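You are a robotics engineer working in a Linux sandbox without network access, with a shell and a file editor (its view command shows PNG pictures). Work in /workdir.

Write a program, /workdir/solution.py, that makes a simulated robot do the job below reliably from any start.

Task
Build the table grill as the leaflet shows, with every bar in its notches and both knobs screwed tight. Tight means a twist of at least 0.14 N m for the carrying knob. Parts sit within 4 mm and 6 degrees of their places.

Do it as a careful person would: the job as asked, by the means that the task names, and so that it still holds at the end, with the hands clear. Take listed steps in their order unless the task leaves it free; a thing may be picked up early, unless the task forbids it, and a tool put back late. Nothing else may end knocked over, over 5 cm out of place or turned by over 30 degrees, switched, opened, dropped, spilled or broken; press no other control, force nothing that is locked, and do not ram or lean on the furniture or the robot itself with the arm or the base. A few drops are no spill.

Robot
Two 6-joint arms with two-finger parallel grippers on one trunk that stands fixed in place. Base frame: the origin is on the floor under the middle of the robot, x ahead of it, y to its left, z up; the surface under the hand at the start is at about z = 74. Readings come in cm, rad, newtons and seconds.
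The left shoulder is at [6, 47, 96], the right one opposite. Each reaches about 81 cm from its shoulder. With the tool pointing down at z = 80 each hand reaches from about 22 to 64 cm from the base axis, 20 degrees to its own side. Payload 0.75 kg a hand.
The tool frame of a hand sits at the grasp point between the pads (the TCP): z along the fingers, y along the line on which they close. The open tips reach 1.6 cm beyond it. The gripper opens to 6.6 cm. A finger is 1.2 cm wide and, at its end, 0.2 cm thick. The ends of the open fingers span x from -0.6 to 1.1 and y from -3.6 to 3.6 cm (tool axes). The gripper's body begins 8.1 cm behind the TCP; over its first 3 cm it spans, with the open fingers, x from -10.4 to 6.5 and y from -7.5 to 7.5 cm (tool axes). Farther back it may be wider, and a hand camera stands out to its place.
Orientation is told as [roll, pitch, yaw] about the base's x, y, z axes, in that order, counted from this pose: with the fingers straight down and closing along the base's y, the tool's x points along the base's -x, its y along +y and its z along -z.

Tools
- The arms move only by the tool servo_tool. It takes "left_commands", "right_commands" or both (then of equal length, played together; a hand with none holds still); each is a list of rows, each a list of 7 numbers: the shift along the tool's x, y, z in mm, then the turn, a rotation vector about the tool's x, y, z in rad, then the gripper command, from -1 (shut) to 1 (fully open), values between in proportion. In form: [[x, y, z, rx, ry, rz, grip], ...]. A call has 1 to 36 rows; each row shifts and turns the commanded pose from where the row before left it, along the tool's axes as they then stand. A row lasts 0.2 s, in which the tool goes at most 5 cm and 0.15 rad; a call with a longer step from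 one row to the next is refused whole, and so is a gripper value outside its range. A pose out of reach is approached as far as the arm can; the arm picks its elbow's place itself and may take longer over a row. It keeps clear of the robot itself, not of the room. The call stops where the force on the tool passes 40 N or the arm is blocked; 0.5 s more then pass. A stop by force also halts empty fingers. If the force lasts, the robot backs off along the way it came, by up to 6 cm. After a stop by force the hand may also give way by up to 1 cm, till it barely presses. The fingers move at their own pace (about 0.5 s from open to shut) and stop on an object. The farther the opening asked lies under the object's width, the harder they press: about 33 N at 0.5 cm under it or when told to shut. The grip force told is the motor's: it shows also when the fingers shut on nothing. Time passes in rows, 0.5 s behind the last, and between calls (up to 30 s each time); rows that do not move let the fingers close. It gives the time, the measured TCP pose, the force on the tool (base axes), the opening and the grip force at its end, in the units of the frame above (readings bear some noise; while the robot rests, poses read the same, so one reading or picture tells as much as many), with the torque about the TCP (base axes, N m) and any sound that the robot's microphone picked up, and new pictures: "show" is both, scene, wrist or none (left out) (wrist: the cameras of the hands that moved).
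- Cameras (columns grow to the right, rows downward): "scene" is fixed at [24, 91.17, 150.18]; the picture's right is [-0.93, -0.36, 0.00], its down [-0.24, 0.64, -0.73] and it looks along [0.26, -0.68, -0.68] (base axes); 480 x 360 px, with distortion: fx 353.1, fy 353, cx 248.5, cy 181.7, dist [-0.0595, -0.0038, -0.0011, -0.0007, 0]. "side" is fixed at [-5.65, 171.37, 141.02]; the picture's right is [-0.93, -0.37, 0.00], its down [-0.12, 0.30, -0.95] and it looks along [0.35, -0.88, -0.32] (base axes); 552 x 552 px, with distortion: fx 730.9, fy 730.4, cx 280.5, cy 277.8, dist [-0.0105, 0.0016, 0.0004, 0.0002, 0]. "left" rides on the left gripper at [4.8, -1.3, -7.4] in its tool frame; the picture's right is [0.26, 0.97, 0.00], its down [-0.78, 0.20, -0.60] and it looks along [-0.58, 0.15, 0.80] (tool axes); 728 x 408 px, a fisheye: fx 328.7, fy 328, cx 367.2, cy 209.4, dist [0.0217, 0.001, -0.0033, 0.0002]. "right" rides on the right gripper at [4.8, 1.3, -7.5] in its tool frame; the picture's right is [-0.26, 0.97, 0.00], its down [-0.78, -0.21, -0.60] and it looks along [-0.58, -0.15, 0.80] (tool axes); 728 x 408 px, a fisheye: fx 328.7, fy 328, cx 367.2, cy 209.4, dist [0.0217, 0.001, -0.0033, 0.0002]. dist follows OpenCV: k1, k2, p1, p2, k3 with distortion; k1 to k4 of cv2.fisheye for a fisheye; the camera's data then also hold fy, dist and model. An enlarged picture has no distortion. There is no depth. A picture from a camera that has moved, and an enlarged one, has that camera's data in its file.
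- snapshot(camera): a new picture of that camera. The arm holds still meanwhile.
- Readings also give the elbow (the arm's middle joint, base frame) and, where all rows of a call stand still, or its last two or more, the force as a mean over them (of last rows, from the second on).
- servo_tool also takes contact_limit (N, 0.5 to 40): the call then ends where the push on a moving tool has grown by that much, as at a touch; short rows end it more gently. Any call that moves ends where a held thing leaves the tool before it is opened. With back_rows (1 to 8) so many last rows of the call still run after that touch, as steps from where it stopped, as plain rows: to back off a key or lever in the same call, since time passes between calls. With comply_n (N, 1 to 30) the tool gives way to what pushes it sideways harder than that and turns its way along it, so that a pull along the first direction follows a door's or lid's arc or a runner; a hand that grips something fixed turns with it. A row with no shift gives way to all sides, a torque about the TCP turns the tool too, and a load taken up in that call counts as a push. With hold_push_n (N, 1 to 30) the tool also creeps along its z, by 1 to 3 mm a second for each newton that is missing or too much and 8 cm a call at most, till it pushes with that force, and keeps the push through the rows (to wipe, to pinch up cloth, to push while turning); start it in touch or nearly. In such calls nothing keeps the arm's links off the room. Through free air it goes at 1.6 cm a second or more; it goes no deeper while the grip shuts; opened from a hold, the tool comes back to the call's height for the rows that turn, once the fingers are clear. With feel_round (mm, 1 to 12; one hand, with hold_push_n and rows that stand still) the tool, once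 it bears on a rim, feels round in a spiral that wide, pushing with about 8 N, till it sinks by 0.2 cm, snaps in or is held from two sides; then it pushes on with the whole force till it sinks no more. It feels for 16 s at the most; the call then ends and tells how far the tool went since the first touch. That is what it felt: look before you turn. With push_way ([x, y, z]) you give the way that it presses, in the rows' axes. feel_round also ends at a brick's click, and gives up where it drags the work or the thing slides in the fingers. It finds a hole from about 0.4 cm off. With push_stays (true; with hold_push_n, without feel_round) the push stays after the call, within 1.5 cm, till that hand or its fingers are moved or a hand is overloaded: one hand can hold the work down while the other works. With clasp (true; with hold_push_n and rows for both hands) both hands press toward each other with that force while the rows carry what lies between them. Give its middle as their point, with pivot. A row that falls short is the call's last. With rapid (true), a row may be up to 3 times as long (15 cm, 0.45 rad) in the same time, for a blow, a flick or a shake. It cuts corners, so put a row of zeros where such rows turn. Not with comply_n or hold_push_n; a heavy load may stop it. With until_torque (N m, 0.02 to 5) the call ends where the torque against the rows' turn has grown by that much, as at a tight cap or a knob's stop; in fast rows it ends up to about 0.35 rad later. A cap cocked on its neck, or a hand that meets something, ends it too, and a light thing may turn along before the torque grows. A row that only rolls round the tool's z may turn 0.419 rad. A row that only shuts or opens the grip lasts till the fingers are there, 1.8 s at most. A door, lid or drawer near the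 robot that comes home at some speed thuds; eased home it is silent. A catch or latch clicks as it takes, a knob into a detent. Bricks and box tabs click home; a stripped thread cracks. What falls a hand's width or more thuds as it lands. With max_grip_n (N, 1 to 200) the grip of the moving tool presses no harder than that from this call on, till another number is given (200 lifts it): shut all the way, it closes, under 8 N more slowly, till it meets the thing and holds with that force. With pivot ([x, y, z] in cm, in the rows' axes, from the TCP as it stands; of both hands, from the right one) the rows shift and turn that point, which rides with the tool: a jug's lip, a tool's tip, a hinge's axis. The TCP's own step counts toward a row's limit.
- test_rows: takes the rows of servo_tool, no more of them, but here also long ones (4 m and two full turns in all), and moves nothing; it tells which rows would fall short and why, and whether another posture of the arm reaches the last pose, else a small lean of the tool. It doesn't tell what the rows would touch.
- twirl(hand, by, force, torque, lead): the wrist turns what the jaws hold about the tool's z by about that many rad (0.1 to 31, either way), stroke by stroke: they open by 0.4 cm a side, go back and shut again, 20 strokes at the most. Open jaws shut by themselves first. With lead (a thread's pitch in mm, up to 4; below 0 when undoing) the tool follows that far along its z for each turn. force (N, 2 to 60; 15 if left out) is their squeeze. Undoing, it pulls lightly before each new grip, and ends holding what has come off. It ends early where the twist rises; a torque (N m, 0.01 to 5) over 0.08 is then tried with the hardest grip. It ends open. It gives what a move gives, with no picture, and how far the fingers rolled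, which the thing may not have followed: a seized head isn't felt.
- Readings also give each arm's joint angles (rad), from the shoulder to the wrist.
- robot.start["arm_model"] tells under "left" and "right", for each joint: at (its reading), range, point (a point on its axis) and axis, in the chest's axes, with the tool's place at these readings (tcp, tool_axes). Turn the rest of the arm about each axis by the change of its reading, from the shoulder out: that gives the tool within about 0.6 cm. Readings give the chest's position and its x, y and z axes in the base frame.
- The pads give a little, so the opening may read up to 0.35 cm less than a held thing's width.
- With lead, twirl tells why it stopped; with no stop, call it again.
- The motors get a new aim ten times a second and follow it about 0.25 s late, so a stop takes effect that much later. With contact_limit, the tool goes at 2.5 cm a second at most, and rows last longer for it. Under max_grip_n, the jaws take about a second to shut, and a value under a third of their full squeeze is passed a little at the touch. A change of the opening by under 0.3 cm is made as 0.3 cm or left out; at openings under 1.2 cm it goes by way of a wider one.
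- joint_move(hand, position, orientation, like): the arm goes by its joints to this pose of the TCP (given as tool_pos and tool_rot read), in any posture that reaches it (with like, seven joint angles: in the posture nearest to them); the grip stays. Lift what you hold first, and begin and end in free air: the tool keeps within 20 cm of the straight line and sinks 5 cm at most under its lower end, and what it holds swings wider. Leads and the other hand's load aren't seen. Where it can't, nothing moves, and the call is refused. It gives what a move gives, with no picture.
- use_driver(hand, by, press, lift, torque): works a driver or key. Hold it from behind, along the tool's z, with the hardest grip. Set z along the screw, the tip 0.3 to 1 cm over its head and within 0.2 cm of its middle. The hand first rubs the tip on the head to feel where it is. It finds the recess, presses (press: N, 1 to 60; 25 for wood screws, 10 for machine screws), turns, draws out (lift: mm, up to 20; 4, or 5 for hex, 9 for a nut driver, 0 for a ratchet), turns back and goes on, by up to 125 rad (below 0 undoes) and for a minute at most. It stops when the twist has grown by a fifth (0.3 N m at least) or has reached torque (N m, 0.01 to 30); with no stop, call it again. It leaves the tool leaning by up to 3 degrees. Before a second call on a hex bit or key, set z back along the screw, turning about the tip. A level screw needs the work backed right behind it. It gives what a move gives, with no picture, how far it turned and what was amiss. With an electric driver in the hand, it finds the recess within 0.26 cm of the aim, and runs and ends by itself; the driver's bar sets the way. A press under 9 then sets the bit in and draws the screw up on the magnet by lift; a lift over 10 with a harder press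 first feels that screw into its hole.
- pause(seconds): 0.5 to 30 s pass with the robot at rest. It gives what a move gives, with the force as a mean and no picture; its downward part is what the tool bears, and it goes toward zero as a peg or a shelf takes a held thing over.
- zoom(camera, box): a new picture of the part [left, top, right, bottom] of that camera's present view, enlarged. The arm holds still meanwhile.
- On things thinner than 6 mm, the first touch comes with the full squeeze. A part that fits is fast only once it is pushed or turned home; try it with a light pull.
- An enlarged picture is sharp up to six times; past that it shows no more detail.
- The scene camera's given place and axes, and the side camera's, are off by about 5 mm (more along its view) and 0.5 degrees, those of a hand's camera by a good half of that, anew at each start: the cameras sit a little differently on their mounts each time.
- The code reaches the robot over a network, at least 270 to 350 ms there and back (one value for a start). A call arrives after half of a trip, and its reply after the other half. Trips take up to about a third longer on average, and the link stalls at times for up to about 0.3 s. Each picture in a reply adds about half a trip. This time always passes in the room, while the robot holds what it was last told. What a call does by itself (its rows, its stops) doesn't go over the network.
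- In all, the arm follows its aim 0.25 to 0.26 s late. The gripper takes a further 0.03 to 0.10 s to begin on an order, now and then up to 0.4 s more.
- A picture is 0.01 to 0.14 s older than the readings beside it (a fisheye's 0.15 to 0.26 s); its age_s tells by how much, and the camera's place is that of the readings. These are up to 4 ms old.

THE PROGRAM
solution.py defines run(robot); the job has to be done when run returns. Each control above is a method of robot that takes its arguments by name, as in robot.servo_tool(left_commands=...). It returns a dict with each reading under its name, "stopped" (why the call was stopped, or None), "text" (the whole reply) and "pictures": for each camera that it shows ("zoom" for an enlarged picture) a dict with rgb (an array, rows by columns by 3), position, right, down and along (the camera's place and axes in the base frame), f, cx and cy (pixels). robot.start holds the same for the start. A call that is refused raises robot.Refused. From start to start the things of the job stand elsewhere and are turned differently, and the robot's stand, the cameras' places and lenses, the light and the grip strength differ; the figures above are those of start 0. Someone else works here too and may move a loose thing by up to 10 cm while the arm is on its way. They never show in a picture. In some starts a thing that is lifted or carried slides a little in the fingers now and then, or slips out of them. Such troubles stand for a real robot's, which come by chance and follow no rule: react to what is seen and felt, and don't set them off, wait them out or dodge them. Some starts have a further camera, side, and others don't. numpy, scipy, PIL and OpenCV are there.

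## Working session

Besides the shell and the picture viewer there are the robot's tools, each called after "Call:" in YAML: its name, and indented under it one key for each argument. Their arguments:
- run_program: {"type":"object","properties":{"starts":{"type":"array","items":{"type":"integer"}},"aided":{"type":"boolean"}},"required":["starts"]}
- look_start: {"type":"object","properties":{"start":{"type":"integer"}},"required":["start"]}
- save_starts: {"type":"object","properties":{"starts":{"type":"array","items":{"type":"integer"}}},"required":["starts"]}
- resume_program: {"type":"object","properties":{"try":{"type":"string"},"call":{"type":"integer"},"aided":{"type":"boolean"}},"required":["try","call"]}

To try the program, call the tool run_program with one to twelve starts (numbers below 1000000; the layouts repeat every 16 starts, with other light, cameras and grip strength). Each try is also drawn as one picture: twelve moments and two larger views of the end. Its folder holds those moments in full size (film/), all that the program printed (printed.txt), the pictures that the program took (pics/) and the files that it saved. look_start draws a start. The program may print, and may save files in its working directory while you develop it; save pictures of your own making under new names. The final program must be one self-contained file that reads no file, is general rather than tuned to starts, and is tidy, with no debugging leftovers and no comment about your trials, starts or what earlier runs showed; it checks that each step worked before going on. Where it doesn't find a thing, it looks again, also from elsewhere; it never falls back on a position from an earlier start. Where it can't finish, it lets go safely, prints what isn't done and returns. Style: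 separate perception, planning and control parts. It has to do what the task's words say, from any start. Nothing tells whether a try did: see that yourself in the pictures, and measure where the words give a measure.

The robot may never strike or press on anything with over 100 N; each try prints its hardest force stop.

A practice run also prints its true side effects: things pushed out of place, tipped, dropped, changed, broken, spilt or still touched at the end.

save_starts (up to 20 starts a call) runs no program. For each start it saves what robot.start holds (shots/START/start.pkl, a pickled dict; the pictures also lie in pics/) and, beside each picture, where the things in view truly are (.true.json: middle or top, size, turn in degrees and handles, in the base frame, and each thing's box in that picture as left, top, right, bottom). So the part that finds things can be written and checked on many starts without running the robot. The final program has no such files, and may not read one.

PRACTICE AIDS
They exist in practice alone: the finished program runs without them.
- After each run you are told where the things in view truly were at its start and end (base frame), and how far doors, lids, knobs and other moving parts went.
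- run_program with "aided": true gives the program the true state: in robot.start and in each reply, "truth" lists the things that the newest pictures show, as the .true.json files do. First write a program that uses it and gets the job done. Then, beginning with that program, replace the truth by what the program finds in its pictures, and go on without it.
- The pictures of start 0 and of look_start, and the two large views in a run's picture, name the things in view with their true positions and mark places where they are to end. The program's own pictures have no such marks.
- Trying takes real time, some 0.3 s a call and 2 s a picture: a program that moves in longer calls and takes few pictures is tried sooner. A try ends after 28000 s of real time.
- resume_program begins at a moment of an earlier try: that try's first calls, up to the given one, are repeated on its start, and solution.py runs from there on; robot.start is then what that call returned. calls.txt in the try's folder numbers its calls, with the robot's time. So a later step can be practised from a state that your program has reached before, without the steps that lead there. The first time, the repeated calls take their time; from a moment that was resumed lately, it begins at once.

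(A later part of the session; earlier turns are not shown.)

Call:
run_program:
  starts: [32,33,34,37,38,41,43,44]
  aided: true

```text
start 32: the program ran to its end; ended at 2240 s after 1181 calls; force stops 0; side effects: none; picture: runs/021_start32/film.png
truly, at the start (base frame, cm): grill firebox middle [53.2, 4.9, 78.1], turned -91.0 degrees; fire brick middle [60.3, 56.4, 75.3], turned 64.0 degrees; fire brick middle [34.2, 30.7, 75.3], turned -71.0 degrees; fire brick middle [40.4, 22.0, 75.3], turned -91.0 degrees; end frame middle [54.5, -12.5, 80.4], turned -6.0 degrees; notched bearer middle [53.6, -21.0, 76.2], turned -6.0 degrees; end frame middle [54.0, -16.7, 80.4], turned -6.0 degrees; notched bearer middle [53.2, -25.0, 76.2], turned -6.0 degrees; grill bar middle [41.7, 43.7, 75.0], turned 69.0 degrees; grill bar middle [70.9, 48.5, 75.0], turned 93.0 degrees; grill bar middle [58.5, 38.0, 75.0], turned -93.0 degrees; grill bar middle [60.4, 33.0, 75.0], turned -99.0 degrees; grill bar middle [61.7, 26.9, 75.0], turned -90.0 degrees; grill bar middle [39.7, 54.4, 75.0], turned 82.0 degrees; grease cup middle [37.7, 1.6, 75.6], turned 165.0 degrees; grease gutter middle [55.5, -43.3, 74.8], turned -158.0 degrees
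truly, at the end (base frame, cm): grill firebox middle [37.4, 2.0, 78.1], turned -75.0 degrees; fire brick middle [40.5, -4.7, 77.7], turned 105.0 degrees; fire brick middle [38.7, 2.3, 77.7], turned 105.0 degrees; fire brick middle [36.9, 9.2, 77.7], turned 105.0 degrees; end frame middle [41.6, -9.4, 81.8], turned 14.0 degrees; notched bearer middle [43.3, 3.5, 83.3], turned 104.0 degrees; end frame middle [35.6, 13.9, 81.8], turned 14.0 degrees; notched bearer middle [34.0, 1.1, 83.3], turned -76.0 degrees; grill bar middle [39.2, 0.5, 84.3], turned -76.0 degrees; grill bar middle [40.0, -2.9, 84.3], turned 104.0 degrees; grill bar middle [37.3, 7.5, 84.3], turned -76.0 degrees; grill bar middle [38.3, 4.0, 84.3], turned -76.0 degrees; grill bar middle [36.5, 11.0, 84.3], turned -76.0 degrees; grill bar middle [41.0, -6.4, 84.3], turned -76.0 degrees; grease cup middle [29.9, 0.0, 78.0], turned -49.0 degrees; grease gutter middle [30.4, 0.3, 82.0], turned -75.0 degrees
795s #385 frame Trouble: the fingers missed the frame.
The grill is built.
2240s #1181 end
real 2771 s, 682 MB

start 33: the program ran to its end; ended at 2515 s after 1251 calls; force stops 0; side effects: none; picture: runs/021_start33/film.png
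truly, at the start (base frame, cm): grill firebox middle [44.6, -5.7, 78.1], turned -92.0 degrees; fire brick middle [26.4, 32.4, 75.3], turned 172.0 degrees; fire brick middle [28.2, 20.4, 75.3], turned -88.0 degrees; fire brick middle [26.5, -0.9, 75.3], turned -57.0 degrees; end frame middle [41.0, -23.2, 80.4], turned 2.0 degrees; notched bearer middle [41.3, -31.8, 76.2], turned 2.0 degrees; end frame middle [41.2, -27.5, 80.4], turned 2.0 degrees; notched bearer middle [41.5, -35.8, 76.2], turned 2.0 degrees; grill bar middle [48.6, 41.3, 75.0], turned -141.0 degrees; grill bar middle [44.1, 31.3, 75.0], turned -93.0 degrees; grill bar middle [41.9, 26.8, 75.0], turned 91.0 degrees; grill bar middle [45.5, 22.9, 75.0], turned -90.0 degrees; grill bar middle [47.0, 18.5, 75.0], turned -98.0 degrees; grill bar middle [41.1, 13.4, 75.0], turned -84.0 degrees; grease cup middle [22.1, -26.9, 75.6], turned 152.0 degrees; grease gutter middle [49.7, -45.9, 74.8], turned -176.0 degrees
truly, at the end (base frame, cm): grill firebox middle [34.3, -4.4, 78.1], turned 174.0 degrees; fire brick middle [27.0, -4.9, 77.7], turned -6.0 degrees; fire brick middle [34.2, -5.8, 77.7], turned -6.0 degrees; fire brick middle [41.3, -6.4, 77.7], turned -6.0 degrees; end frame middle [22.1, -4.4, 81.8], turned 84.0 degrees; notched bearer middle [33.6, -10.4, 83.3], turned 174.0 degrees; end frame middle [46.1, -6.9, 81.8], turned -96.0 degrees; notched bearer middle [34.7, -0.9, 83.3], turned 174.0 degrees; grill bar middle [35.9, -5.9, 84.3], turned -6.0 degrees; grill bar middle [32.3, -5.5, 84.3], turned -6.0 degrees; grill bar middle [39.5, -6.2, 84.3], turned 174.0 degrees; grill bar middle [28.8, -5.1, 84.3], turned 174.0 degrees; grill bar middle [25.2, -4.8, 84.3], turned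 174.0 degrees; grill bar middle [43.1, -6.7, 84.3], turned 174.0 degrees; grease cup middle [35.1, 3.4, 78.0], turned 54.0 degrees; grease gutter middle [34.9, 2.8, 82.0], turned -6.0 degrees
523s #229 cup Trouble: the arm was stopped: stopped in row 7 (right hand): the held thing left the tool; the commanded pose is now the measured one.
670s #290 cup Trouble: the arm was stopped: stopped in row 6 (right hand): the held thing left the tool; the commanded pose is now the measured one.
The grill is built.
2515s #1251 end
real 2996 s, 473 MB

start 34: the program ran to its end; ended at 2321 s after 1181 calls; force stops 0; side effects: none; picture: runs/021_start34/film.png
truly, at the start (base frame, cm): grill firebox middle [49.3, -6.4, 78.1], turned -93.0 degrees; fire brick middle [35.2, 30.8, 75.3], turned -88.0 degrees; fire brick middle [35.4, 23.4, 75.3], turned -92.0 degrees; fire brick middle [31.6, 11.8, 75.3], turned -98.0 degrees; end frame middle [46.0, -23.6, 80.4], turned -1.0 degrees; notched bearer middle [45.9, -32.2, 76.2], turned -1.0 degrees; end frame middle [46.0, -27.9, 80.4], turned -1.0 degrees; notched bearer middle [45.9, -36.2, 76.2], turned -1.0 degrees; grill bar middle [43.7, 43.5, 75.0], turned 56.0 degrees; grill bar middle [51.0, 30.1, 75.0], turned -91.0 degrees; grill bar middle [61.2, 41.8, 75.0], turned -10.0 degrees; grill bar middle [53.8, 23.8, 75.0], turned -96.0 degrees; grill bar middle [52.8, 18.4, 75.0], turned -81.0 degrees; grill bar middle [54.7, 11.9, 75.0], turned -103.0 degrees; grease cup middle [25.9, -1.9, 75.6], turned -75.0 degrees; grease gutter middle [37.6, -52.0, 74.8], turned -143.0 degrees
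truly, at the end (base frame, cm): grill firebox middle [32.6, 0.4, 78.1], turned -86.0 degrees; fire brick middle [33.9, 0.5, 77.7], turned 94.0 degrees; fire brick middle [33.3, 7.7, 77.7], turned 94.0 degrees; fire brick middle [34.3, -6.7, 77.7], turned 93.0 degrees; end frame middle [33.0, 12.5, 81.8], turned 4.0 degrees; notched bearer middle [38.6, 0.8, 83.3], turned -86.0 degrees; end frame middle [34.6, -11.6, 81.8], turned 4.0 degrees; notched bearer middle [29.0, 0.2, 83.3], turned 94.0 degrees; grill bar middle [34.0, -1.3, 84.3], turned -86.0 degrees; grill bar middle [33.8, 2.3, 84.3], turned 94.0 degrees; grill bar middle [33.5, 5.9, 84.3], turned -86.0 degrees; grill bar middle [33.2, 9.5, 84.3], turned -86.0 degrees; grill bar middle [34.4, -8.5, 84.3], turned -86.0 degrees; grill bar middle [34.3, -4.9, 84.3], turned -86.0 degrees; grease cup middle [24.7, -0.2, 78.0], turned 153.0 degrees; grease gutter middle [25.4, -0.1, 82.0], turned -86.0 degrees
517s #235 brick Trouble: the arm was stopped: stopped in row 7 (left hand): the held thing left the tool; the commanded pose is now the measured one.
1208s #576 bar Trouble: the arm was stopped: stopped in row 6 (left hand): the held thing left the tool; the commanded pose is now the measured one.
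The grill is built.
2320s #1181 end
real 2736 s, 512 MB

start 37: the program ran to its end; ended at 2275 s after 1147 calls; force stops 0; side effects: none; picture: runs/021_start37/film.png
truly, at the start (base frame, cm): grill firebox middle [54.3, -0.5, 78.1], turned -88.0 degrees; fire brick middle [43.3, 49.4, 75.3], turned 179.0 degrees; fire brick middle [40.4, 26.9, 75.3], turned -91.0 degrees; fire brick middle [34.6, 18.0, 75.3], turned -90.0 degrees; end frame middle [52.8, -17.9, 80.4], turned -10.0 degrees; notched bearer middle [51.3, -26.4, 76.2], turned -10.0 degrees; end frame middle [52.1, -22.2, 80.4], turned -10.0 degrees; notched bearer middle [50.6, -30.3, 76.2], turned -10.0 degrees; grill bar middle [64.7, 44.7, 75.0], turned 94.0 degrees; grill bar middle [50.6, 38.5, 75.0], turned -91.0 degrees; grill bar middle [37.3, 33.5, 75.0], turned 97.0 degrees; grill bar middle [57.8, 23.2, 75.0], turned -90.0 degrees; grill bar middle [64.7, 33.7, 75.0], turned -95.0 degrees; grill bar middle [58.1, 17.2, 75.0], turned -94.0 degrees; grease cup middle [32.5, 4.0, 75.6], turned -36.0 degrees; grease gutter middle [69.9, -46.3, 74.8], turned -7.0 degrees
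truly, at the end (base frame, cm): grill firebox middle [36.9, -0.4, 78.1], turned -79.0 degrees; fire brick middle [39.6, -7.2, 77.7], turned -79.0 degrees; fire brick middle [38.2, -0.2, 77.7], turned 101.0 degrees; fire brick middle [36.9, 6.8, 77.7], turned 101.0 degrees; end frame middle [35.9, 11.6, 81.8], turned 10.0 degrees; notched bearer middle [42.9, 0.7, 83.3], turned 101.0 degrees; end frame middle [40.4, -12.0, 81.8], turned 11.0 degrees; notched bearer middle [33.5, -1.1, 83.3], turned -79.0 degrees; grill bar middle [36.6, 8.7, 84.3], turned 101.0 degrees; grill bar middle [37.3, 5.2, 84.3], turned 101.0 degrees; grill bar middle [37.9, 1.6, 84.3], turned -79.0 degrees; grill bar middle [39.3, -5.5, 84.3], turned -79.0 degrees; grill bar middle [39.9, -9.0, 84.3], turned -79.0 degrees; grill bar middle [38.6, -1.9, 84.3], turned -79.0 degrees; grease cup middle [29.3, -2.0, 78.0], turned 64.0 degrees; grease gutter middle [29.9, -1.8, 82.0], turned 101.0 degrees
The grill is built.
2275s #1147 end
real 2898 s, 477 MB

start 38: the program ran to its end; ended at 2008 s after 1036 calls; force stops 0; side effects: none; picture: runs/021_start38/film.png
truly, at the start (base frame, cm): grill firebox middle [53.8, -0.5, 78.1], turned -91.0 degrees; fire brick middle [36.4, 31.6, 75.3], turned 27.0 degrees; fire brick middle [36.5, 47.1, 75.3], turned -82.0 degrees; fire brick middle [34.2, 10.0, 75.3], turned -154.0 degrees; end frame middle [55.1, -18.4, 80.4], turned 6.0 degrees; notched bearer middle [56.0, -27.0, 76.2], turned 6.0 degrees; end frame middle [55.5, -22.7, 80.4], turned 6.0 degrees; notched bearer middle [56.4, -31.0, 76.2], turned 6.0 degrees; grill bar middle [62.9, 42.7, 75.0], turned 83.0 degrees; grill bar middle [58.0, 36.7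, 75.0], turned -86.0 degrees; grill bar middle [55.5, 32.6, 75.0], turned -90.0 degrees; grill bar middle [54.3, 27.3, 75.0], turned 94.0 degrees; grill bar middle [53.2, 54.6, 75.0], turned -56.0 degrees; grill bar middle [55.3, 18.1, 75.0], turned -110.0 degrees; grease cup middle [37.4, -24.4, 75.6], turned -29.0 degrees; grease gutter middle [46.4, -43.9, 74.8], turned 159.0 degrees
truly, at the end (base frame, cm): grill firebox middle [37.2, -0.3, 78.1], turned -83.0 degrees; fire brick middle [37.6, 7.1, 77.7], turned -83.0 degrees; fire brick middle [38.5, -0.1, 77.7], turned 97.0 degrees; fire brick middle [39.4, -7.2, 77.7], turned 97.0 degrees; end frame middle [37.0, 11.9, 81.8], turned 6.0 degrees; notched bearer middle [43.2, 0.4, 83.3], turned 97.0 degrees; end frame middle [39.8, -12.1, 81.8], turned 7.0 degrees; notched bearer middle [33.7, -0.7, 83.3], turned 97.0 degrees; grill bar middle [37.4, 8.8, 84.3], turned 97.0 degrees; grill bar middle [38.3, 1.7, 84.3], turned -83.0 degrees; grill bar middle [39.5, -9.1, 84.3], turned -83.0 degrees; grill bar middle [39.2, -5.5, 84.3], turned 97.0 degrees; grill bar middle [37.8, 5.2, 84.3], turned 97.0 degrees; grill bar middle [38.8, -1.9, 84.3], turned -83.0 degrees; grease cup middle [29.5, -1.2, 78.0], turned 60.0 degrees; grease gutter middle [30.0, -1.0, 82.0], turned 97.0 degrees
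The grill is built.
2008s #1036 end
real 2503 s, 474 MB

start 41: the program ran to its end; ended at 1574 s after 699 calls; force stops 1, the hardest at 48 N; side effects: none; picture: runs/021_start41/film.png
truly, at the start (base frame, cm): grill firebox middle [48.9, -3.5, 78.1], turned -99.0 degrees; fire brick middle [33.3, 33.3, 75.3], turned 93.0 degrees; fire brick middle [35.3, 24.7, 75.3], turned -95.0 degrees; fire brick middle [29.9, 15.0, 75.3], turned 94.0 degrees; end frame middle [52.7, -23.6, 80.4], turned 4.0 degrees; notched bearer middle [53.2, -32.2, 76.2], turned 4.0 degrees; end frame middle [52.9, -27.9, 80.4], turned 4.0 degrees; notched bearer middle [53.4, -36.2, 76.2], turned 4.0 degrees; grill bar middle [53.6, 34.0, 75.0], turned -84.0 degrees; grill bar middle [53.1, 23.0, 75.0], turned 79.0 degrees; grill bar middle [51.7, 29.0, 75.0], turned -88.0 degrees; grill bar middle [48.7, 47.8, 75.0], turned -150.0 degrees; grill bar middle [50.5, 18.2, 75.0], turned -90.0 degrees; grill bar middle [52.5, 13.7, 75.0], turned -90.0 degrees; grease cup middle [31.6, -2.0, 75.6], turned -97.0 degrees; grease gutter middle [58.3, -47.9, 74.8], turned -167.0 degrees
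truly, at the end (base frame, cm): grill firebox middle [35.4, -9.1, 78.1], turned -13.0 degrees; fire brick middle [42.7, -9.6, 77.7], turned 167.0 degrees; fire brick middle [28.7, -6.3, 77.7], turned -13.0 degrees; fire brick middle [35.7, -7.9, 77.7], turned 167.0 degrees; end frame middle [47.5, -10.7, 81.8], turned 77.0 degrees; notched bearer middle [36.9, -3.2, 81.8], turned -14.0 degrees; end frame middle [53.1, -20.5, 80.4], turned 3.0 degrees; notched bearer middle [53.4, -29.5, 76.2], turned 3.0 degrees; grill bar middle [53.6, 34.0, 75.0], turned -84.0 degrees; grill bar middle [53.1, 23.0, 75.0], turned 79.0 degrees; grill bar middle [51.7, 29.0, 75.0], turned -88.0 degrees; grill bar middle [48.7, 47.8, 75.0], turned -150.0 degrees; grill bar middle [50.5, 18.2, 75.0], turned -90.0 degrees; grill bar middle [52.5, 13.7, 75.0], turned -90.0 degrees; grease cup middle [33.6, -16.7, 78.0], turned 142.0 degrees; grease gutter middle [33.8, -16.2, 82.0], turned 167.0 degrees
672s #327 frame Trouble: the arm was stopped: stopped in row 2 (right hand): the force on the tool passed its limit at 48 N (the readings are from after the stop); the commanded pose is now the measured one.
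814s #384 bearer Trouble: the fingers do not get round the bearer.
954s #441 bearer Trouble: the fingers do not get round the bearer.
1142s #524 bearer Trouble: the bearer is not where it was.
1416s #634 frame Trouble: the fingers missed the frame.
1562s #694 bearer Trouble: the fingers missed the bearer.
Not done: 2 x bearer not in place, 6 x bar not in place, 1 x back plate not in place, 2 x knob not in place.
1574s #699 end
real 1573 s, 668 MB

start 43: the program ran to its end; ended at 1214 s after 538 calls; force stops 2, the hardest at 51 N; side effects: none; picture: runs/021_start43/film.png
truly, at the start (base frame, cm): grill firebox middle [52.7, -10.4, 78.1], turned -86.0 degrees; fire brick middle [37.4, 22.8, 75.3], turned -95.0 degrees; fire brick middle [38.5, 15.5, 75.3], turned -90.0 degrees; fire brick middle [40.2, 7.3, 75.3], turned -91.0 degrees; end frame middle [52.9, -31.7, 80.4], turned -15.0 degrees; notched bearer middle [50.7, -40.0, 76.2], turned -15.0 degrees; end frame middle [51.8, -35.9, 80.4], turned -15.0 degrees; notched bearer middle [49.7, -43.9, 76.2], turned -15.0 degrees; grill bar middle [71.4, 33.8, 75.0], turned -154.0 degrees; grill bar middle [55.9, 29.2, 75.0], turned -90.0 degrees; grill bar middle [42.0, 35.5, 75.0], turned 71.0 degrees; grill bar middle [61.2, 19.9, 75.0], turned -115.0 degrees; grill bar middle [55.9, 12.1, 75.0], turned -90.0 degrees; grill bar middle [61.2, 7.2, 75.0], turned -83.0 degrees; grease cup middle [32.8, -17.6, 75.6], turned -64.0 degrees; grease gutter middle [57.4, -57.9, 74.8], turned -1.0 degrees
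truly, at the end (base frame, cm): grill firebox middle [36.5, -5.5, 78.1], turned -94.0 degrees; fire brick middle [38.2, 1.6, 77.7], turned 86.0 degrees; fire brick middle [37.7, -5.6, 77.7], turned -93.0 degrees; fire brick middle [37.3, -12.7, 77.7], turned -93.0 degrees; end frame middle [38.5, 6.5, 81.8], turned -4.0 degrees; notched bearer middle [51.0, -40.0, 76.2], turned -15.0 degrees; end frame middle [52.4, -36.6, 80.4], turned -15.0 degrees; notched bearer middle [49.9, -43.9, 76.2], turned -15.0 degrees; grill bar middle [71.4, 33.8, 75.0], turned -154.0 degrees; grill bar middle [55.9, 29.2, 75.0], turned -90.0 degrees; grill bar middle [42.0, 35.5, 75.0], turned 71.0 degrees; grill bar middle [61.2, 19.9, 75.0], turned -115.0 degrees; grill bar middle [55.9, 12.1, 75.0], turned -90.0 degrees; grill bar middle [53.6, 0.6, 75.0], turned -180.0 degrees; grease cup middle [28.7, -5.0, 78.0], turned 43.0 degrees; grease gutter middle [29.3, -5.1, 82.0], turned 86.0 degrees
814s #375 frame Trouble: the arm was stopped: stopped in row 6 (right hand): the force on the tool passed its limit at 44 N (the readings are from after the stop); the commanded pose is now the measured one.
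960s #433 frame Trouble: the arm was stopped: stopped in row 4 (right hand): the force on the tool passed its limit at 51 N (the readings are from after the stop); the commanded pose is now the measured one.
1190s #535  Trouble: a frame is missing.
Not done: 1 x frame not in place, 2 x bearer not in place, 6 x bar not in place, 1 x back plate not in place, 2 x knob not in place.
1214s #538 end
real 1183 s, 666 MB

start 44: the program ran to its end; ended at 1037 s after 494 calls; force stops 0; side effects: none; picture: runs/021_start44/film.png
truly, at the start (base frame, cm): grill firebox middle [54.2, -1.3, 78.1], turned -94.0 degrees; fire brick middle [47.5, 49.0, 75.3], turned 144.0 degrees; fire brick middle [35.2, 27.3, 75.3], turned -109.0 degrees; fire brick middle [38.7, 18.8, 75.3], turned -91.0 degrees; end frame middle [50.0, -18.5, 80.4], turned 0.0 degrees; notched bearer middle [50.0, -27.1, 76.2], turned 0.0 degrees; end frame middle [50.0, -22.8, 80.4], turned 0.0 degrees; notched bearer middle [50.0, -31.1, 76.2], turned 0.0 degrees; grill bar middle [70.2, 44.8, 75.0], turned -54.0 degrees; grill bar middle [54.5, 37.2, 75.0], turned -96.0 degrees; grill bar middle [54.2, 32.2, 75.0], turned -84.0 degrees; grill bar middle [52.9, 27.4, 75.0], turned -91.0 degrees; grill bar middle [53.6, 23.3, 75.0], turned -86.0 degrees; grill bar middle [56.2, 17.7, 75.0], turned -84.0 degrees; grease cup middle [31.7, 2.3, 75.6], turned 92.0 degrees; grease gutter middle [46.9, -48.9, 74.8], turned -39.0 degrees
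truly, at the end (base frame, cm): grill firebox middle [36.4, -1.6, 78.1], turned -86.0 degrees; fire brick middle [37.2, 5.7, 77.7], turned -86.0 degrees; fire brick middle [37.6, -1.6, 77.7], turned 94.0 degrees; fire brick middle [38.1, -8.7, 77.7], turned -86.0 degrees; end frame middle [37.5, -17.4, 77.3], turned 14.0 degrees; notched bearer middle [50.0, -27.1, 76.2], turned 0.0 degrees; end frame middle [49.9, -22.8, 80.4], turned 0.0 degrees; notched bearer middle [50.0, -31.1, 76.2], turned 0.0 degrees; grill bar middle [70.2, 44.8, 75.0], turned -54.0 degrees; grill bar middle [54.5, 37.2, 75.0], turned -96.0 degrees; grill bar middle [54.2, 32.2, 75.0], turned -84.0 degrees; grill bar middle [52.9, 27.4, 75.0], turned -91.0 degrees; grill bar middle [53.6, 23.3, 75.0], turned -86.0 degrees; grill bar middle [56.2, 17.7, 75.0], turned -84.0 degrees; grease cup middle [28.6, -2.2, 78.0], turned 69.0 degrees; grease gutter middle [29.2, -2.1, 82.0], turned 94.0 degrees
671s #317 frame Trouble: the frame is not where it was.
946s #456 frame Trouble: the frame is not seen in the hand.
1006s #483 frame Trouble: the frame is not seen in the hand.
Not done: 2 x frame not in place, 2 x bearer not in place, 6 x bar not in place, 1 x back plate not in place, 2 x knob not in place.
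1036s #494 end
real 1153 s, 397 MB
```

```bash
cd /workdir; for s in 41 43 44 32; do echo "=== $s"; awk '/== frame/{f=1} f' runs/021_start$s/log.txt | cut -c1-215 | head -$([ $s = 32 ] && echo 22 || echo 42); done
```

```text
=== 41
 576s #273 == frame right from [ 53.04 -23.47] to seat [12.05  0.  ] tilt 10 tip [-1.8  0.   6. ]
 582s #276   locate 72 frame 0.80/192 [0.3 -1.1 0.3 | -0.7 0.0 -0.1]
 590s #280   aim [ 0.4 -0.3  0.4] in 1
 594s #282   lower [-0.1  0.1 -0.5] [-0.8  1.2 -0.1]
 596s #283   closed [0.38]
 606s #288   gauge 73 74 anch 0.56/622 0.71/417 0.74/217[0.1 -0.6 0.4 | -0.7 -0.2 -0.1] 0.75/95[0.2 0.4 0.0 | 0.4 -0.0 -0.0] seat [0.4 1.0 46.2 | -0.0 0.3 -0.1]
 614s #293   gauge 75 76 anch 0.58/548 0.70/493 0.79/211[-0.3 -0.5 -0.5 | -0.5 -0.0 -0.1] 0.74/93[0.2 0.6 0.1 | 0.5 -0.0 0.1] seat [-0.5 -1.2 32.9 | -0.2 -0.0 0.0]
 618s #295   aim [-0.1 -0.6  0.1] in 1
 627s #299   lower [-0.6  0.5 -0.3] [-0.5  0.4 -0.4] [-1.1  0.1 -0.3] [-0.4  0.4  2.1]
 627s #301   gauge 77 78 anch 0.58/404 0.67/589 0.78/146[-1.2 0.0 -0.0 | -0.3 0.3 0.4] 0.55/68[0.4 0.3 0.4 | 0.2 -0.0 0.3] seat [0.8 0.7 0.4 | -0.2 -0.3 0.6]
 632s #305   gauge 79 80 anch 0.57/554 0.66/588 0.84/161[-0.4 -0.6 -0.5 | 0.4 0.2 -0.1] 0.64/128[-0.0 -0.6 -0.0 | -0.9 0.2 -0.3] seat [0.5 -0.5 -0.1 | -0.8 0.1 0.2]
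 632s #305 == frame right from [ 53.35 -27.76] to seat [-12.05   0.  ] tilt 0 tip [0. 0. 6.]
 639s #308   locate 81 frame 0.82/178 [-0.2 -1.4 0.4 | -0.6 0.0 0.0]
 670s #326   aim [ 4.  -0.7 11.9] in 8
 672s #327 REPLY servo_tool stopped in row 2 (right hand): the force on the tool passed its limit at 48 N (the readings are from after the stop); the commanded pose is now the measured one None
 672s #327 !! Trouble: the arm was stopped: stopped in row 2 (right hand): the force on the tool passed its limit at 48 N (the readings are from after the stop); the commanded pose is now the measured one. ['assembl
 672s #327 == recover
 783s #377   inspect anchors 0.63 0.58 0.62 0.60 0.56 0.61
 783s #377   inspect frame 0.60/1145 [0.1 -0.4 -0.3 | -1.0 0.1 0.0]
 783s #377   inspect brick 0.93/655 [-0.4 -0.6 -0.3 | 0.2 0.6 -179.9]
 783s #377   inspect brick 0.91/731 [-0.3 -0.1 -0.1 | -1.0 -0.2 0.6]
 783s #377   inspect brick 0.91/732 [-0.3 -0.1 -0.3 | -0.5 -0.2 0.1]
 783s #377   inspect cup 0.61/224 [0.3 0.5 2.1 | 1.4 0.2 -22.2]
 783s #377   inspect gutter 0.62/2389 [1.3 0.3 -0.2 | 1.2 0.1 0.4]
 783s #377   recovered firebox:1 brick:3 cup:1 gutter:1 frame:2 bearer:2 bar:6 back plate:1 knob:2 rack:1 leaflet:1
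 783s #377 == bearer right from [ 53.72 -32.18] to seat [0.  4.8] tilt 0 tip [0.  0.  1.6]
 804s #379   locate 103 bearer 0.84/226 [0.1 -1.1 0.1 | -1.8 0.0 -0.1]
 812s #383   aim [-0.5 -0.3 -0.4] in 1
 814s #384   lower [ 2.7  1.  11.5]
 814s #384 !! Trouble: the fingers do not get round the bearer. ['assemble', 'carry_out', 'take', 'reach_for']
 814s #384 == recover
 921s #434   inspect anchors 0.63 0.56 0.62 0.62 0.56 0.59
 921s #434   inspect frame 0.61/1141 [0.1 -0.5 -0.3 | -1.2 0.2 0.1]
 921s #434   inspect brick 0.94/645 [-0.3 -0.6 -0.4 | 0.1 0.6 -179.9]
 921s #434   inspect brick 0.91/728 [-0.2 -0.2 -0.0 | -1.1 -0.1 0.6]
 921s #434   inspect brick 0.90/731 [-0.2 -0.2 -0.2 | -0.7 -0.2 0.2]
 921s #434   inspect cup 0.57/224 [0.4 0.4 2.0 | 1.2 0.2 -22.2]
 921s #434   inspect gutter 0.62/2374 [1.3 0.3 -0.4 | 0.9 0.1 0.4]
 921s #434   inspect frame 0.26/892 [-1.2 -5.2 -2.7 | -0.0 -1.5 -0.7]
 921s #434   recovered firebox:1 brick:3 cup:1 gutter:1 frame:2 bearer:2 bar:6 back plate:1 knob:2 rack:1 leaflet:1
 921s #434 == bearer right from [ 53.76 -32.08] to seat [0.  4.8] tilt 0 tip [0.  0.  1.6]
 944s #436   locate 125 bearer 0.81/229 [0.2 -1.7 -0.0 | -2.0 0.0 -0.2]
=== 43
 711s #325 == frame right from [ 53.05 -32.31] to seat [-12.05   0.  ] tilt 30 tip [-1.8  0.   6. ]
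 719s #328   locate 74 frame 0.88/172 [0.9 0.9 -0.1 | 0.1 0.0 0.1]
 730s #334   aim [-0.2  1.  -0.2] in 2
 734s #336   lower [0.5 1.6 0.5] [0.9 1.8 1.1]
 736s #337   closed [0.36]
 756s #343   gauge 75 76 anch 0.68/700 0.58/700 0.72/227[-0.4 0.2 0.2 | -0.4 0.2 -0.1] 0.71/115[-0.3 -0.4 -0.3 | -0.0 -0.0 -0.0] seat [-0.3 -3.1 43.1 | -0.6 -0.4 -0.6]
 764s #348   gauge 77 78 anch 0.67/699 0.58/700 0.73/227[0.1 0.3 0.3 | 0.1 -0.0 0.1] 0.83/112[-0.2 -0.3 -0.3 | -0.0 0.1 -0.1] seat [0.5 -1.5 31.3 | -0.1 0.3 -0.0]
 768s #350   aim [-0.4 -0.2 -3. ] in 1
 777s #354   lower [-0.9 -1.  -2.4] [ 0.2 -0.6  0. ] [0.3 0.2 2.6] [ 0.3 -0.2  2.2]
 777s #356   gauge 79 80 anch 0.74/518 0.58/700 0.71/158[0.1 0.3 -0.1 | 0.0 0.4 0.2] 0.77/86[-0.2 -0.2 -0.2 | 0.1 0.0 -0.1] seat [0.3 0.4 0.1 | 0.0 0.2 0.1]
 783s #360   gauge 81 82 anch 0.69/700 0.59/700 0.71/206[0.0 0.2 0.4 | -0.2 -0.4 0.2] 0.84/166[-0.5 -0.5 -0.7 | 0.4 0.0 -0.2] seat [-0.1 0.1 -0.3 | 0.2 -0.2 0.1]
 783s #360 == frame right from [ 51.92 -36.46] to seat [12.05  0.  ] tilt 0 tip [0. 0. 6.]
 793s #363   locate 83 frame 0.81/190 [0.4 0.2 -0.7 | -0.1 0.1 0.2]
 814s #375 REPLY servo_tool stopped in row 6 (right hand): the force on the tool passed its limit at 44 N (the readings are from after the stop); the commanded pose is now the measured one None
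 814s #375 !! Trouble: the arm was stopped: stopped in row 6 (right hand): the force on the tool passed its limit at 44 N (the readings are from after the stop); the commanded pose is now the measured one. ['assembl
 814s #375 == recover
 926s #425   inspect anchors 0.57 0.52 0.58 0.64 0.59 0.61
 926s #425   inspect frame 0.65/981 [-0.5 -0.1 -0.6 | -0.3 0.3 0.2]
 926s #425   inspect brick 0.89/677 [0.1 -0.2 0.0 | 0.9 -0.2 -0.1]
 926s #425   inspect brick 0.88/751 [-0.4 0.4 -0.3 | 0.4 -0.2 0.3]
 926s #425   inspect brick 0.88/694 [-0.1 0.5 -0.2 | -0.7 -0.4 0.3]
 926s #425   inspect cup 0.53/130 [1.6 0.7 1.3 | -0.6 0.3 -22.6]
 926s #425   inspect gutter 0.54/2181 [0.7 0.3 -0.1 | -1.5 0.2 0.1]
 926s #425   recovered firebox:1 brick:3 cup:1 gutter:1 frame:2 bearer:2 bar:6 back plate:1 knob:2 rack:1 leaflet:1
 926s #425 == frame right from [ 52.03 -37.39] to seat [12.05  0.  ] tilt 0 tip [0. 0. 6.]
 948s #427   locate 105 frame 0.82/192 [-0.6 4.3 0.2 | 5.7 -0.1 -1.9]
 960s #433 REPLY servo_tool stopped in row 4 (right hand): the force on the tool passed its limit at 51 N (the readings are from after the stop); the commanded pose is now the measured one None
 960s #433 !! Trouble: the arm was stopped: stopped in row 4 (right hand): the force on the tool passed its limit at 51 N (the readings are from after the stop); the commanded pose is now the measured one. ['assembl
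 960s #433 == recover
1067s #483   inspect anchors 0.58 0.53 0.57 0.63 0.56 0.60
1067s #483   inspect frame 0.66/987 [-0.5 0.1 -0.6 | 0.1 0.2 0.2]
1067s #483   inspect brick 0.88/686 [0.2 -0.2 -0.1 | 0.9 -0.2 -0.2]
1067s #483   inspect brick 0.87/752 [-0.4 0.4 -0.3 | 0.6 -0.2 0.3]
1067s #483   inspect brick 0.87/683 [-0.1 0.6 0.0 | -0.4 -0.4 0.2]
1067s #483   inspect cup 0.55/131 [1.3 0.6 0.6 | -0.6 0.1 -22.6]
1067s #483   inspect gutter 0.54/2256 [0.9 0.2 0.1 | -1.8 -0.0 0.0]
1190s #535   recovered firebox:1 brick:3 cup:1 gutter:1 frame:1 bearer:2 bar:6 back plate:1 knob:2 rack:1 leaflet:1
1190s #535 !! Trouble: a frame is missing. ['assemble', 'next_transfer']
1214s #538 end
=== 44
 663s #314 == frame right from [ 50.28 -18.85] to seat [-12.05   0.  ] tilt 40 tip [-1.8  0.   6. ]
 671s #317   locate 85 frame 0.32/182 [-0.4 -2.2 -0.9 | 2.6 -0.0 -1.3]
 671s #317 !! Trouble: the frame is not where it was. ['assemble', 'carry_out', 'take', 'reach_for', 'locate']
 671s #317 == recover
 785s #366   inspect anchors 0.61 0.59 0.62 0.66 0.59 0.65
 785s #366   inspect brick 0.96/692 [0.5 0.2 -0.8 | -0.2 0.0 179.9]
 785s #366   inspect brick 0.94/745 [-0.4 -0.5 -0.8 | -0.0 0.0 0.0]
 785s #366   inspect brick 0.96/711 [-0.6 0.5 -0.6 | 0.1 -0.3 -179.8]
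 785s #366   inspect cup 0.62/170 [0.0 0.4 -0.2 | -0.7 -0.7 -156.8]
 785s #366   inspect gutter 0.55/2349 [0.0 0.6 -0.1 | -1.4 0.2 0.0]
 785s #366   recovered firebox:1 brick:3 cup:1 gutter:1 frame:2 bearer:2 bar:6 back plate:1 knob:2 rack:1 leaflet:1
 785s #366 == frame right from [ 50.28 -23.2 ] to seat [12.05  0.  ] tilt 10 tip [-1.8  0.   6. ]
 806s #368   locate 107 frame 0.82/177 [0.3 0.2 -0.3 | -0.1 0.1 0.0]
 813s #372   aim [-0.5  0.5  0.7] in 1
 818s #374   lower [-1.2  1.2  0.8] [-0.2  1.6  0.2]
 819s #375   closed [0.36]
 830s #380   gauge 108 109 anch 0.70/700 0.72/363 0.74/208[0.4 -0.6 0.6 | 0.0 0.0 -0.1] 0.72/84[-0.1 0.5 -0.0 | -0.2 -0.0 -0.1] seat [-1.8 -1.3 44.8 | -0.9 -0.3 -0.4]
 837s #385   gauge 110 111 anch 0.71/685 0.73/379 0.77/189[0.0 -0.6 -0.1 | -0.6 0.2 0.0] 0.81/93[-0.2 0.7 0.1 | 0.2 0.0 0.0] seat [3.2 -1.4 40.1 | -0.1 -0.2 -0.0]
 865s #401   aim [1.7 2.5 5.9] in 8
 867s #402   lower [ 2.4  2.3 10.3]
 867s #404   gauge 112 113 anch 0.70/616 0.72/409 0.73/194[-0.4 -0.8 3.6 | -0.3 1.4 -0.2] 0.82/100[-0.1 0.7 -0.1 | 0.0 0.0 -0.0] seat [2.4 2.2 36.2 | 0.8 -0.0 0.3]
 873s #409   gauge 114 115 anch 0.69/632 0.73/387 0.74/190[0.3 -0.3 0.6 | 0.7 -1.7 0.2] 0.84/99[-0.0 0.4 0.0 | 0.1 0.0 0.0] seat [-0.0 1.7 36.3 | 1.1 -1.8 0.1]
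 898s #423   aim [ 0.3 -0.8  3.4] in 7
 902s #425   lower [-0.6  5.4  4.2] [-0.1  6.2  9.3]
 902s #427   gauge 116 117 anch 0.71/508 0.71/389 0.82/183[-0.8 -0.4 8.4 | 0.4 -1.4 0.2] 0.80/106[0.3 0.4 -0.2 | 0.0 0.0 0.0] seat [0.1 6.5 31.6 | 1.5 -2.0 0.7]
 909s #432   gauge 118 119 anch 0.71/584 0.73/384 0.75/190[0.1 -0.8 0.3 | -0.5 0.2 -0.4] 0.79/104[0.0 0.6 -0.1 | 0.1 0.0 -0.1] seat [0.1 -0.6 37.3 | -0.4 0.4 -0.7]
 937s #448   aim [ 0.9 -2.  -3.3] in 8
 946s #452   lower [-0.4 -2.1  1. ] [ 0.2 -1.2 -0.2] [-0.3 -0.5  0.8] [-1.5  5.5  2.4]
 946s #454   gauge 120 121 anch 0.67/406 0.74/412 0.16/114[-2.5 0.0 0.7 | 0.5 -2.6 0.3] 0.25/85[-2.3 -0.9 3.0 | 1.0 -3.6 0.2] seat [-0.3 4.9 0.3 | 0.9 -0.4 0.2]
 946s #456   gauge 122 123 anch 0.67/409 0.74/412 0.17/110[-1.7 0.0 -3.0 | 0.1 -4.9 0.0] 0.18/51[-3.6 1.6 -8.9 | -1.0 -8.2 -1.1] seat [-0.4 4.9 0.3 | 0.9 -0.4 0.2]
 946s #456 !! Trouble: the frame is not seen in the hand. ['assemble', 'carry_out', 'deliver', 'seat', 'measure_held']
 946s #456 == recover
 991s #477   recovered firebox:1 brick:3 cup:1 gutter:1 frame:2 bearer:2 bar:6 back plate:1 knob:2 rack:1 leaflet:1
1006s #481   gauge 133 134 anch 0.72/542 0.77/227 0.24/136[-2.5 0.4 0.7 | 0.1 -3.7 0.2] 0.10/77[-2.9 -0.3 1.3 | 0.1 -0.6 0.3] seat [-3.8 -3.6 36.9 | -0.9 0.7 0.1]
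1006s #483   gauge 135 136 anch 0.72/537 0.77/226 0.22/137[-2.5 0.3 -0.3 | -0.0 -3.9 0.1] 0.18/49[13.7 1.8 -5.2 | -0.8 1.1 -1.1] seat [-3.9 -3.6 36.9 | -0.9 0.7 0.1]
1006s #483 !! Trouble: the frame is not seen in the hand. ['deliver', 'seat', 'measure_held']
1024s #489   aim [-1.1  0.4 -1.3] in 1
1029s #491   lower [-0.7  0.  -0.9] [ 0.4 -0.6  0.2]
1036s #494 end
=== 32
 651s #309 == frame right from [ 53.62 -16.91] to seat [12.05  0.  ] tilt 10 tip [-1.8  0.   6. ]
 658s #312   locate 95 frame 0.83/194 [-0.1 -0.2 0.1 | -0.4 0.0 0.1]
 666s #316   aim [-0.4  1.1 -0.8] in 1
 670s #318   lower [-0.8  0.1 -0.8] [-0.3  0.1  0.1]
 671s #319   closed [0.36]
 680s #324   gauge 96 97 anch 0.71/596 0.80/325 0.82/231[-0.4 -0.1 0.5 | 0.0 0.1 -0.4] 0.82/81[-0.1 0.3 -0.2 | 0.3 -0.1 0.1] seat [-0.6 -1.7 47.9 | 0.3 -0.4 0.1]
 687s #329   gauge 98 99 anch 0.73/515 0.77/402 0.80/231[0.4 -0.5 -0.5 | -0.3 0.2 -0.1] 0.86/81[-0.1 0.3 0.1 | 0.1 -0.1 0.1] seat [1.9 -0.0 34.6 | 0.0 0.2 -0.3]
 692s #331   aim [ 0.2  0.1 -2.2] in 1
 699s #335   lower [-0.5  0.6  2. ] [-0.  -0.1  2.6] [0.3 0.2 1.2] [0.4 0.1 2.3]
 699s #337   gauge 100 101 anch 0.72/378 0.70/499 0.79/167[0.1 0.1 0.1 | -0.3 0.3 -0.0] 0.80/61[-0.3 -0.2 -0.1 | -0.1 0.0 -0.1] seat [0.1 0.1 -0.1 | -0.5 0.2 0.1]
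 705s #341   gauge 102 103 anch 0.72/507 0.70/500 0.78/186[0.1 -0.2 -0.0 | 0.3 0.1 -0.1] 0.72/127[-0.2 -0.1 -0.1 | 0.1 -0.1 0.1] seat [0.1 -0.2 -0.2 | -0.1 0.2 0.0]
 705s #341 == frame right from [41.27 -9.53] to seat [-12.05   0.  ] tilt 50 tip [-1.8  0.   6. ]
 711s #344   locate 104 frame 0.78/98 [0.7 0.5 -0.0 | 0.3 -0.3 -0.1]
 718s #348   aim [-0.4  0.6  1.2] in 1
 723s #350   lower [ 0.2 -0.1  1. ] [-1.4 -1.3 -0.6]
 724s #351   closed [0.38]
 746s #357   gauge 105 106 anch 0.71/467 0.70/488 0.87/218[-0.7 -0.1 0.9 | 0.6 -3.3 -0.3] 0.74/104[0.1 0.1 0.1 | -0.1 0.0 -0.1] seat [-1.8 0.2 42.0 | -0.1 -2.6 -0.1]
 752s #362   gauge 107 108 anch 0.71/491 0.66/519 0.82/228[-0.1 0.1 -0.6 | -0.3 -0.2 0.1] 0.76/100[0.1 0.1 0.5 | 0.1 0.2 0.2] seat [-0.9 -1.0 30.5 | -0.7 0.3 0.1]
 756s #364   aim [ 0.3  0.8 -0.2] in 1
 764s #368   lower [-0.4  0.5  1.1] [-0.5 -0.3  1. ] [-0.3  0.1  0.9] [-0.1  1.   1.9]
 764s #370   gauge 109 110 anch 0.76/405 0.71/637 0.79/164[0.3 0.0 -0.4 | 0.2 0.7 -0.4] 0.80/65[0.1 -0.4 0.0 | -0.7 -0.2 0.0] seat [0.3 0.8 -0.2 | -0.7 0.0 0.1]
 770s #374   gauge 111 112 anch 0.66/563 0.71/638 0.82/207[-0.1 -0.1 -0.4 | 0.7 -0.1 -0.2] 0.79/90[0.2 -0.5 0.5 | 0.0 0.1 0.2] seat [0.4 0.1 -0.2 | 0.1 0.1 0.1]
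```

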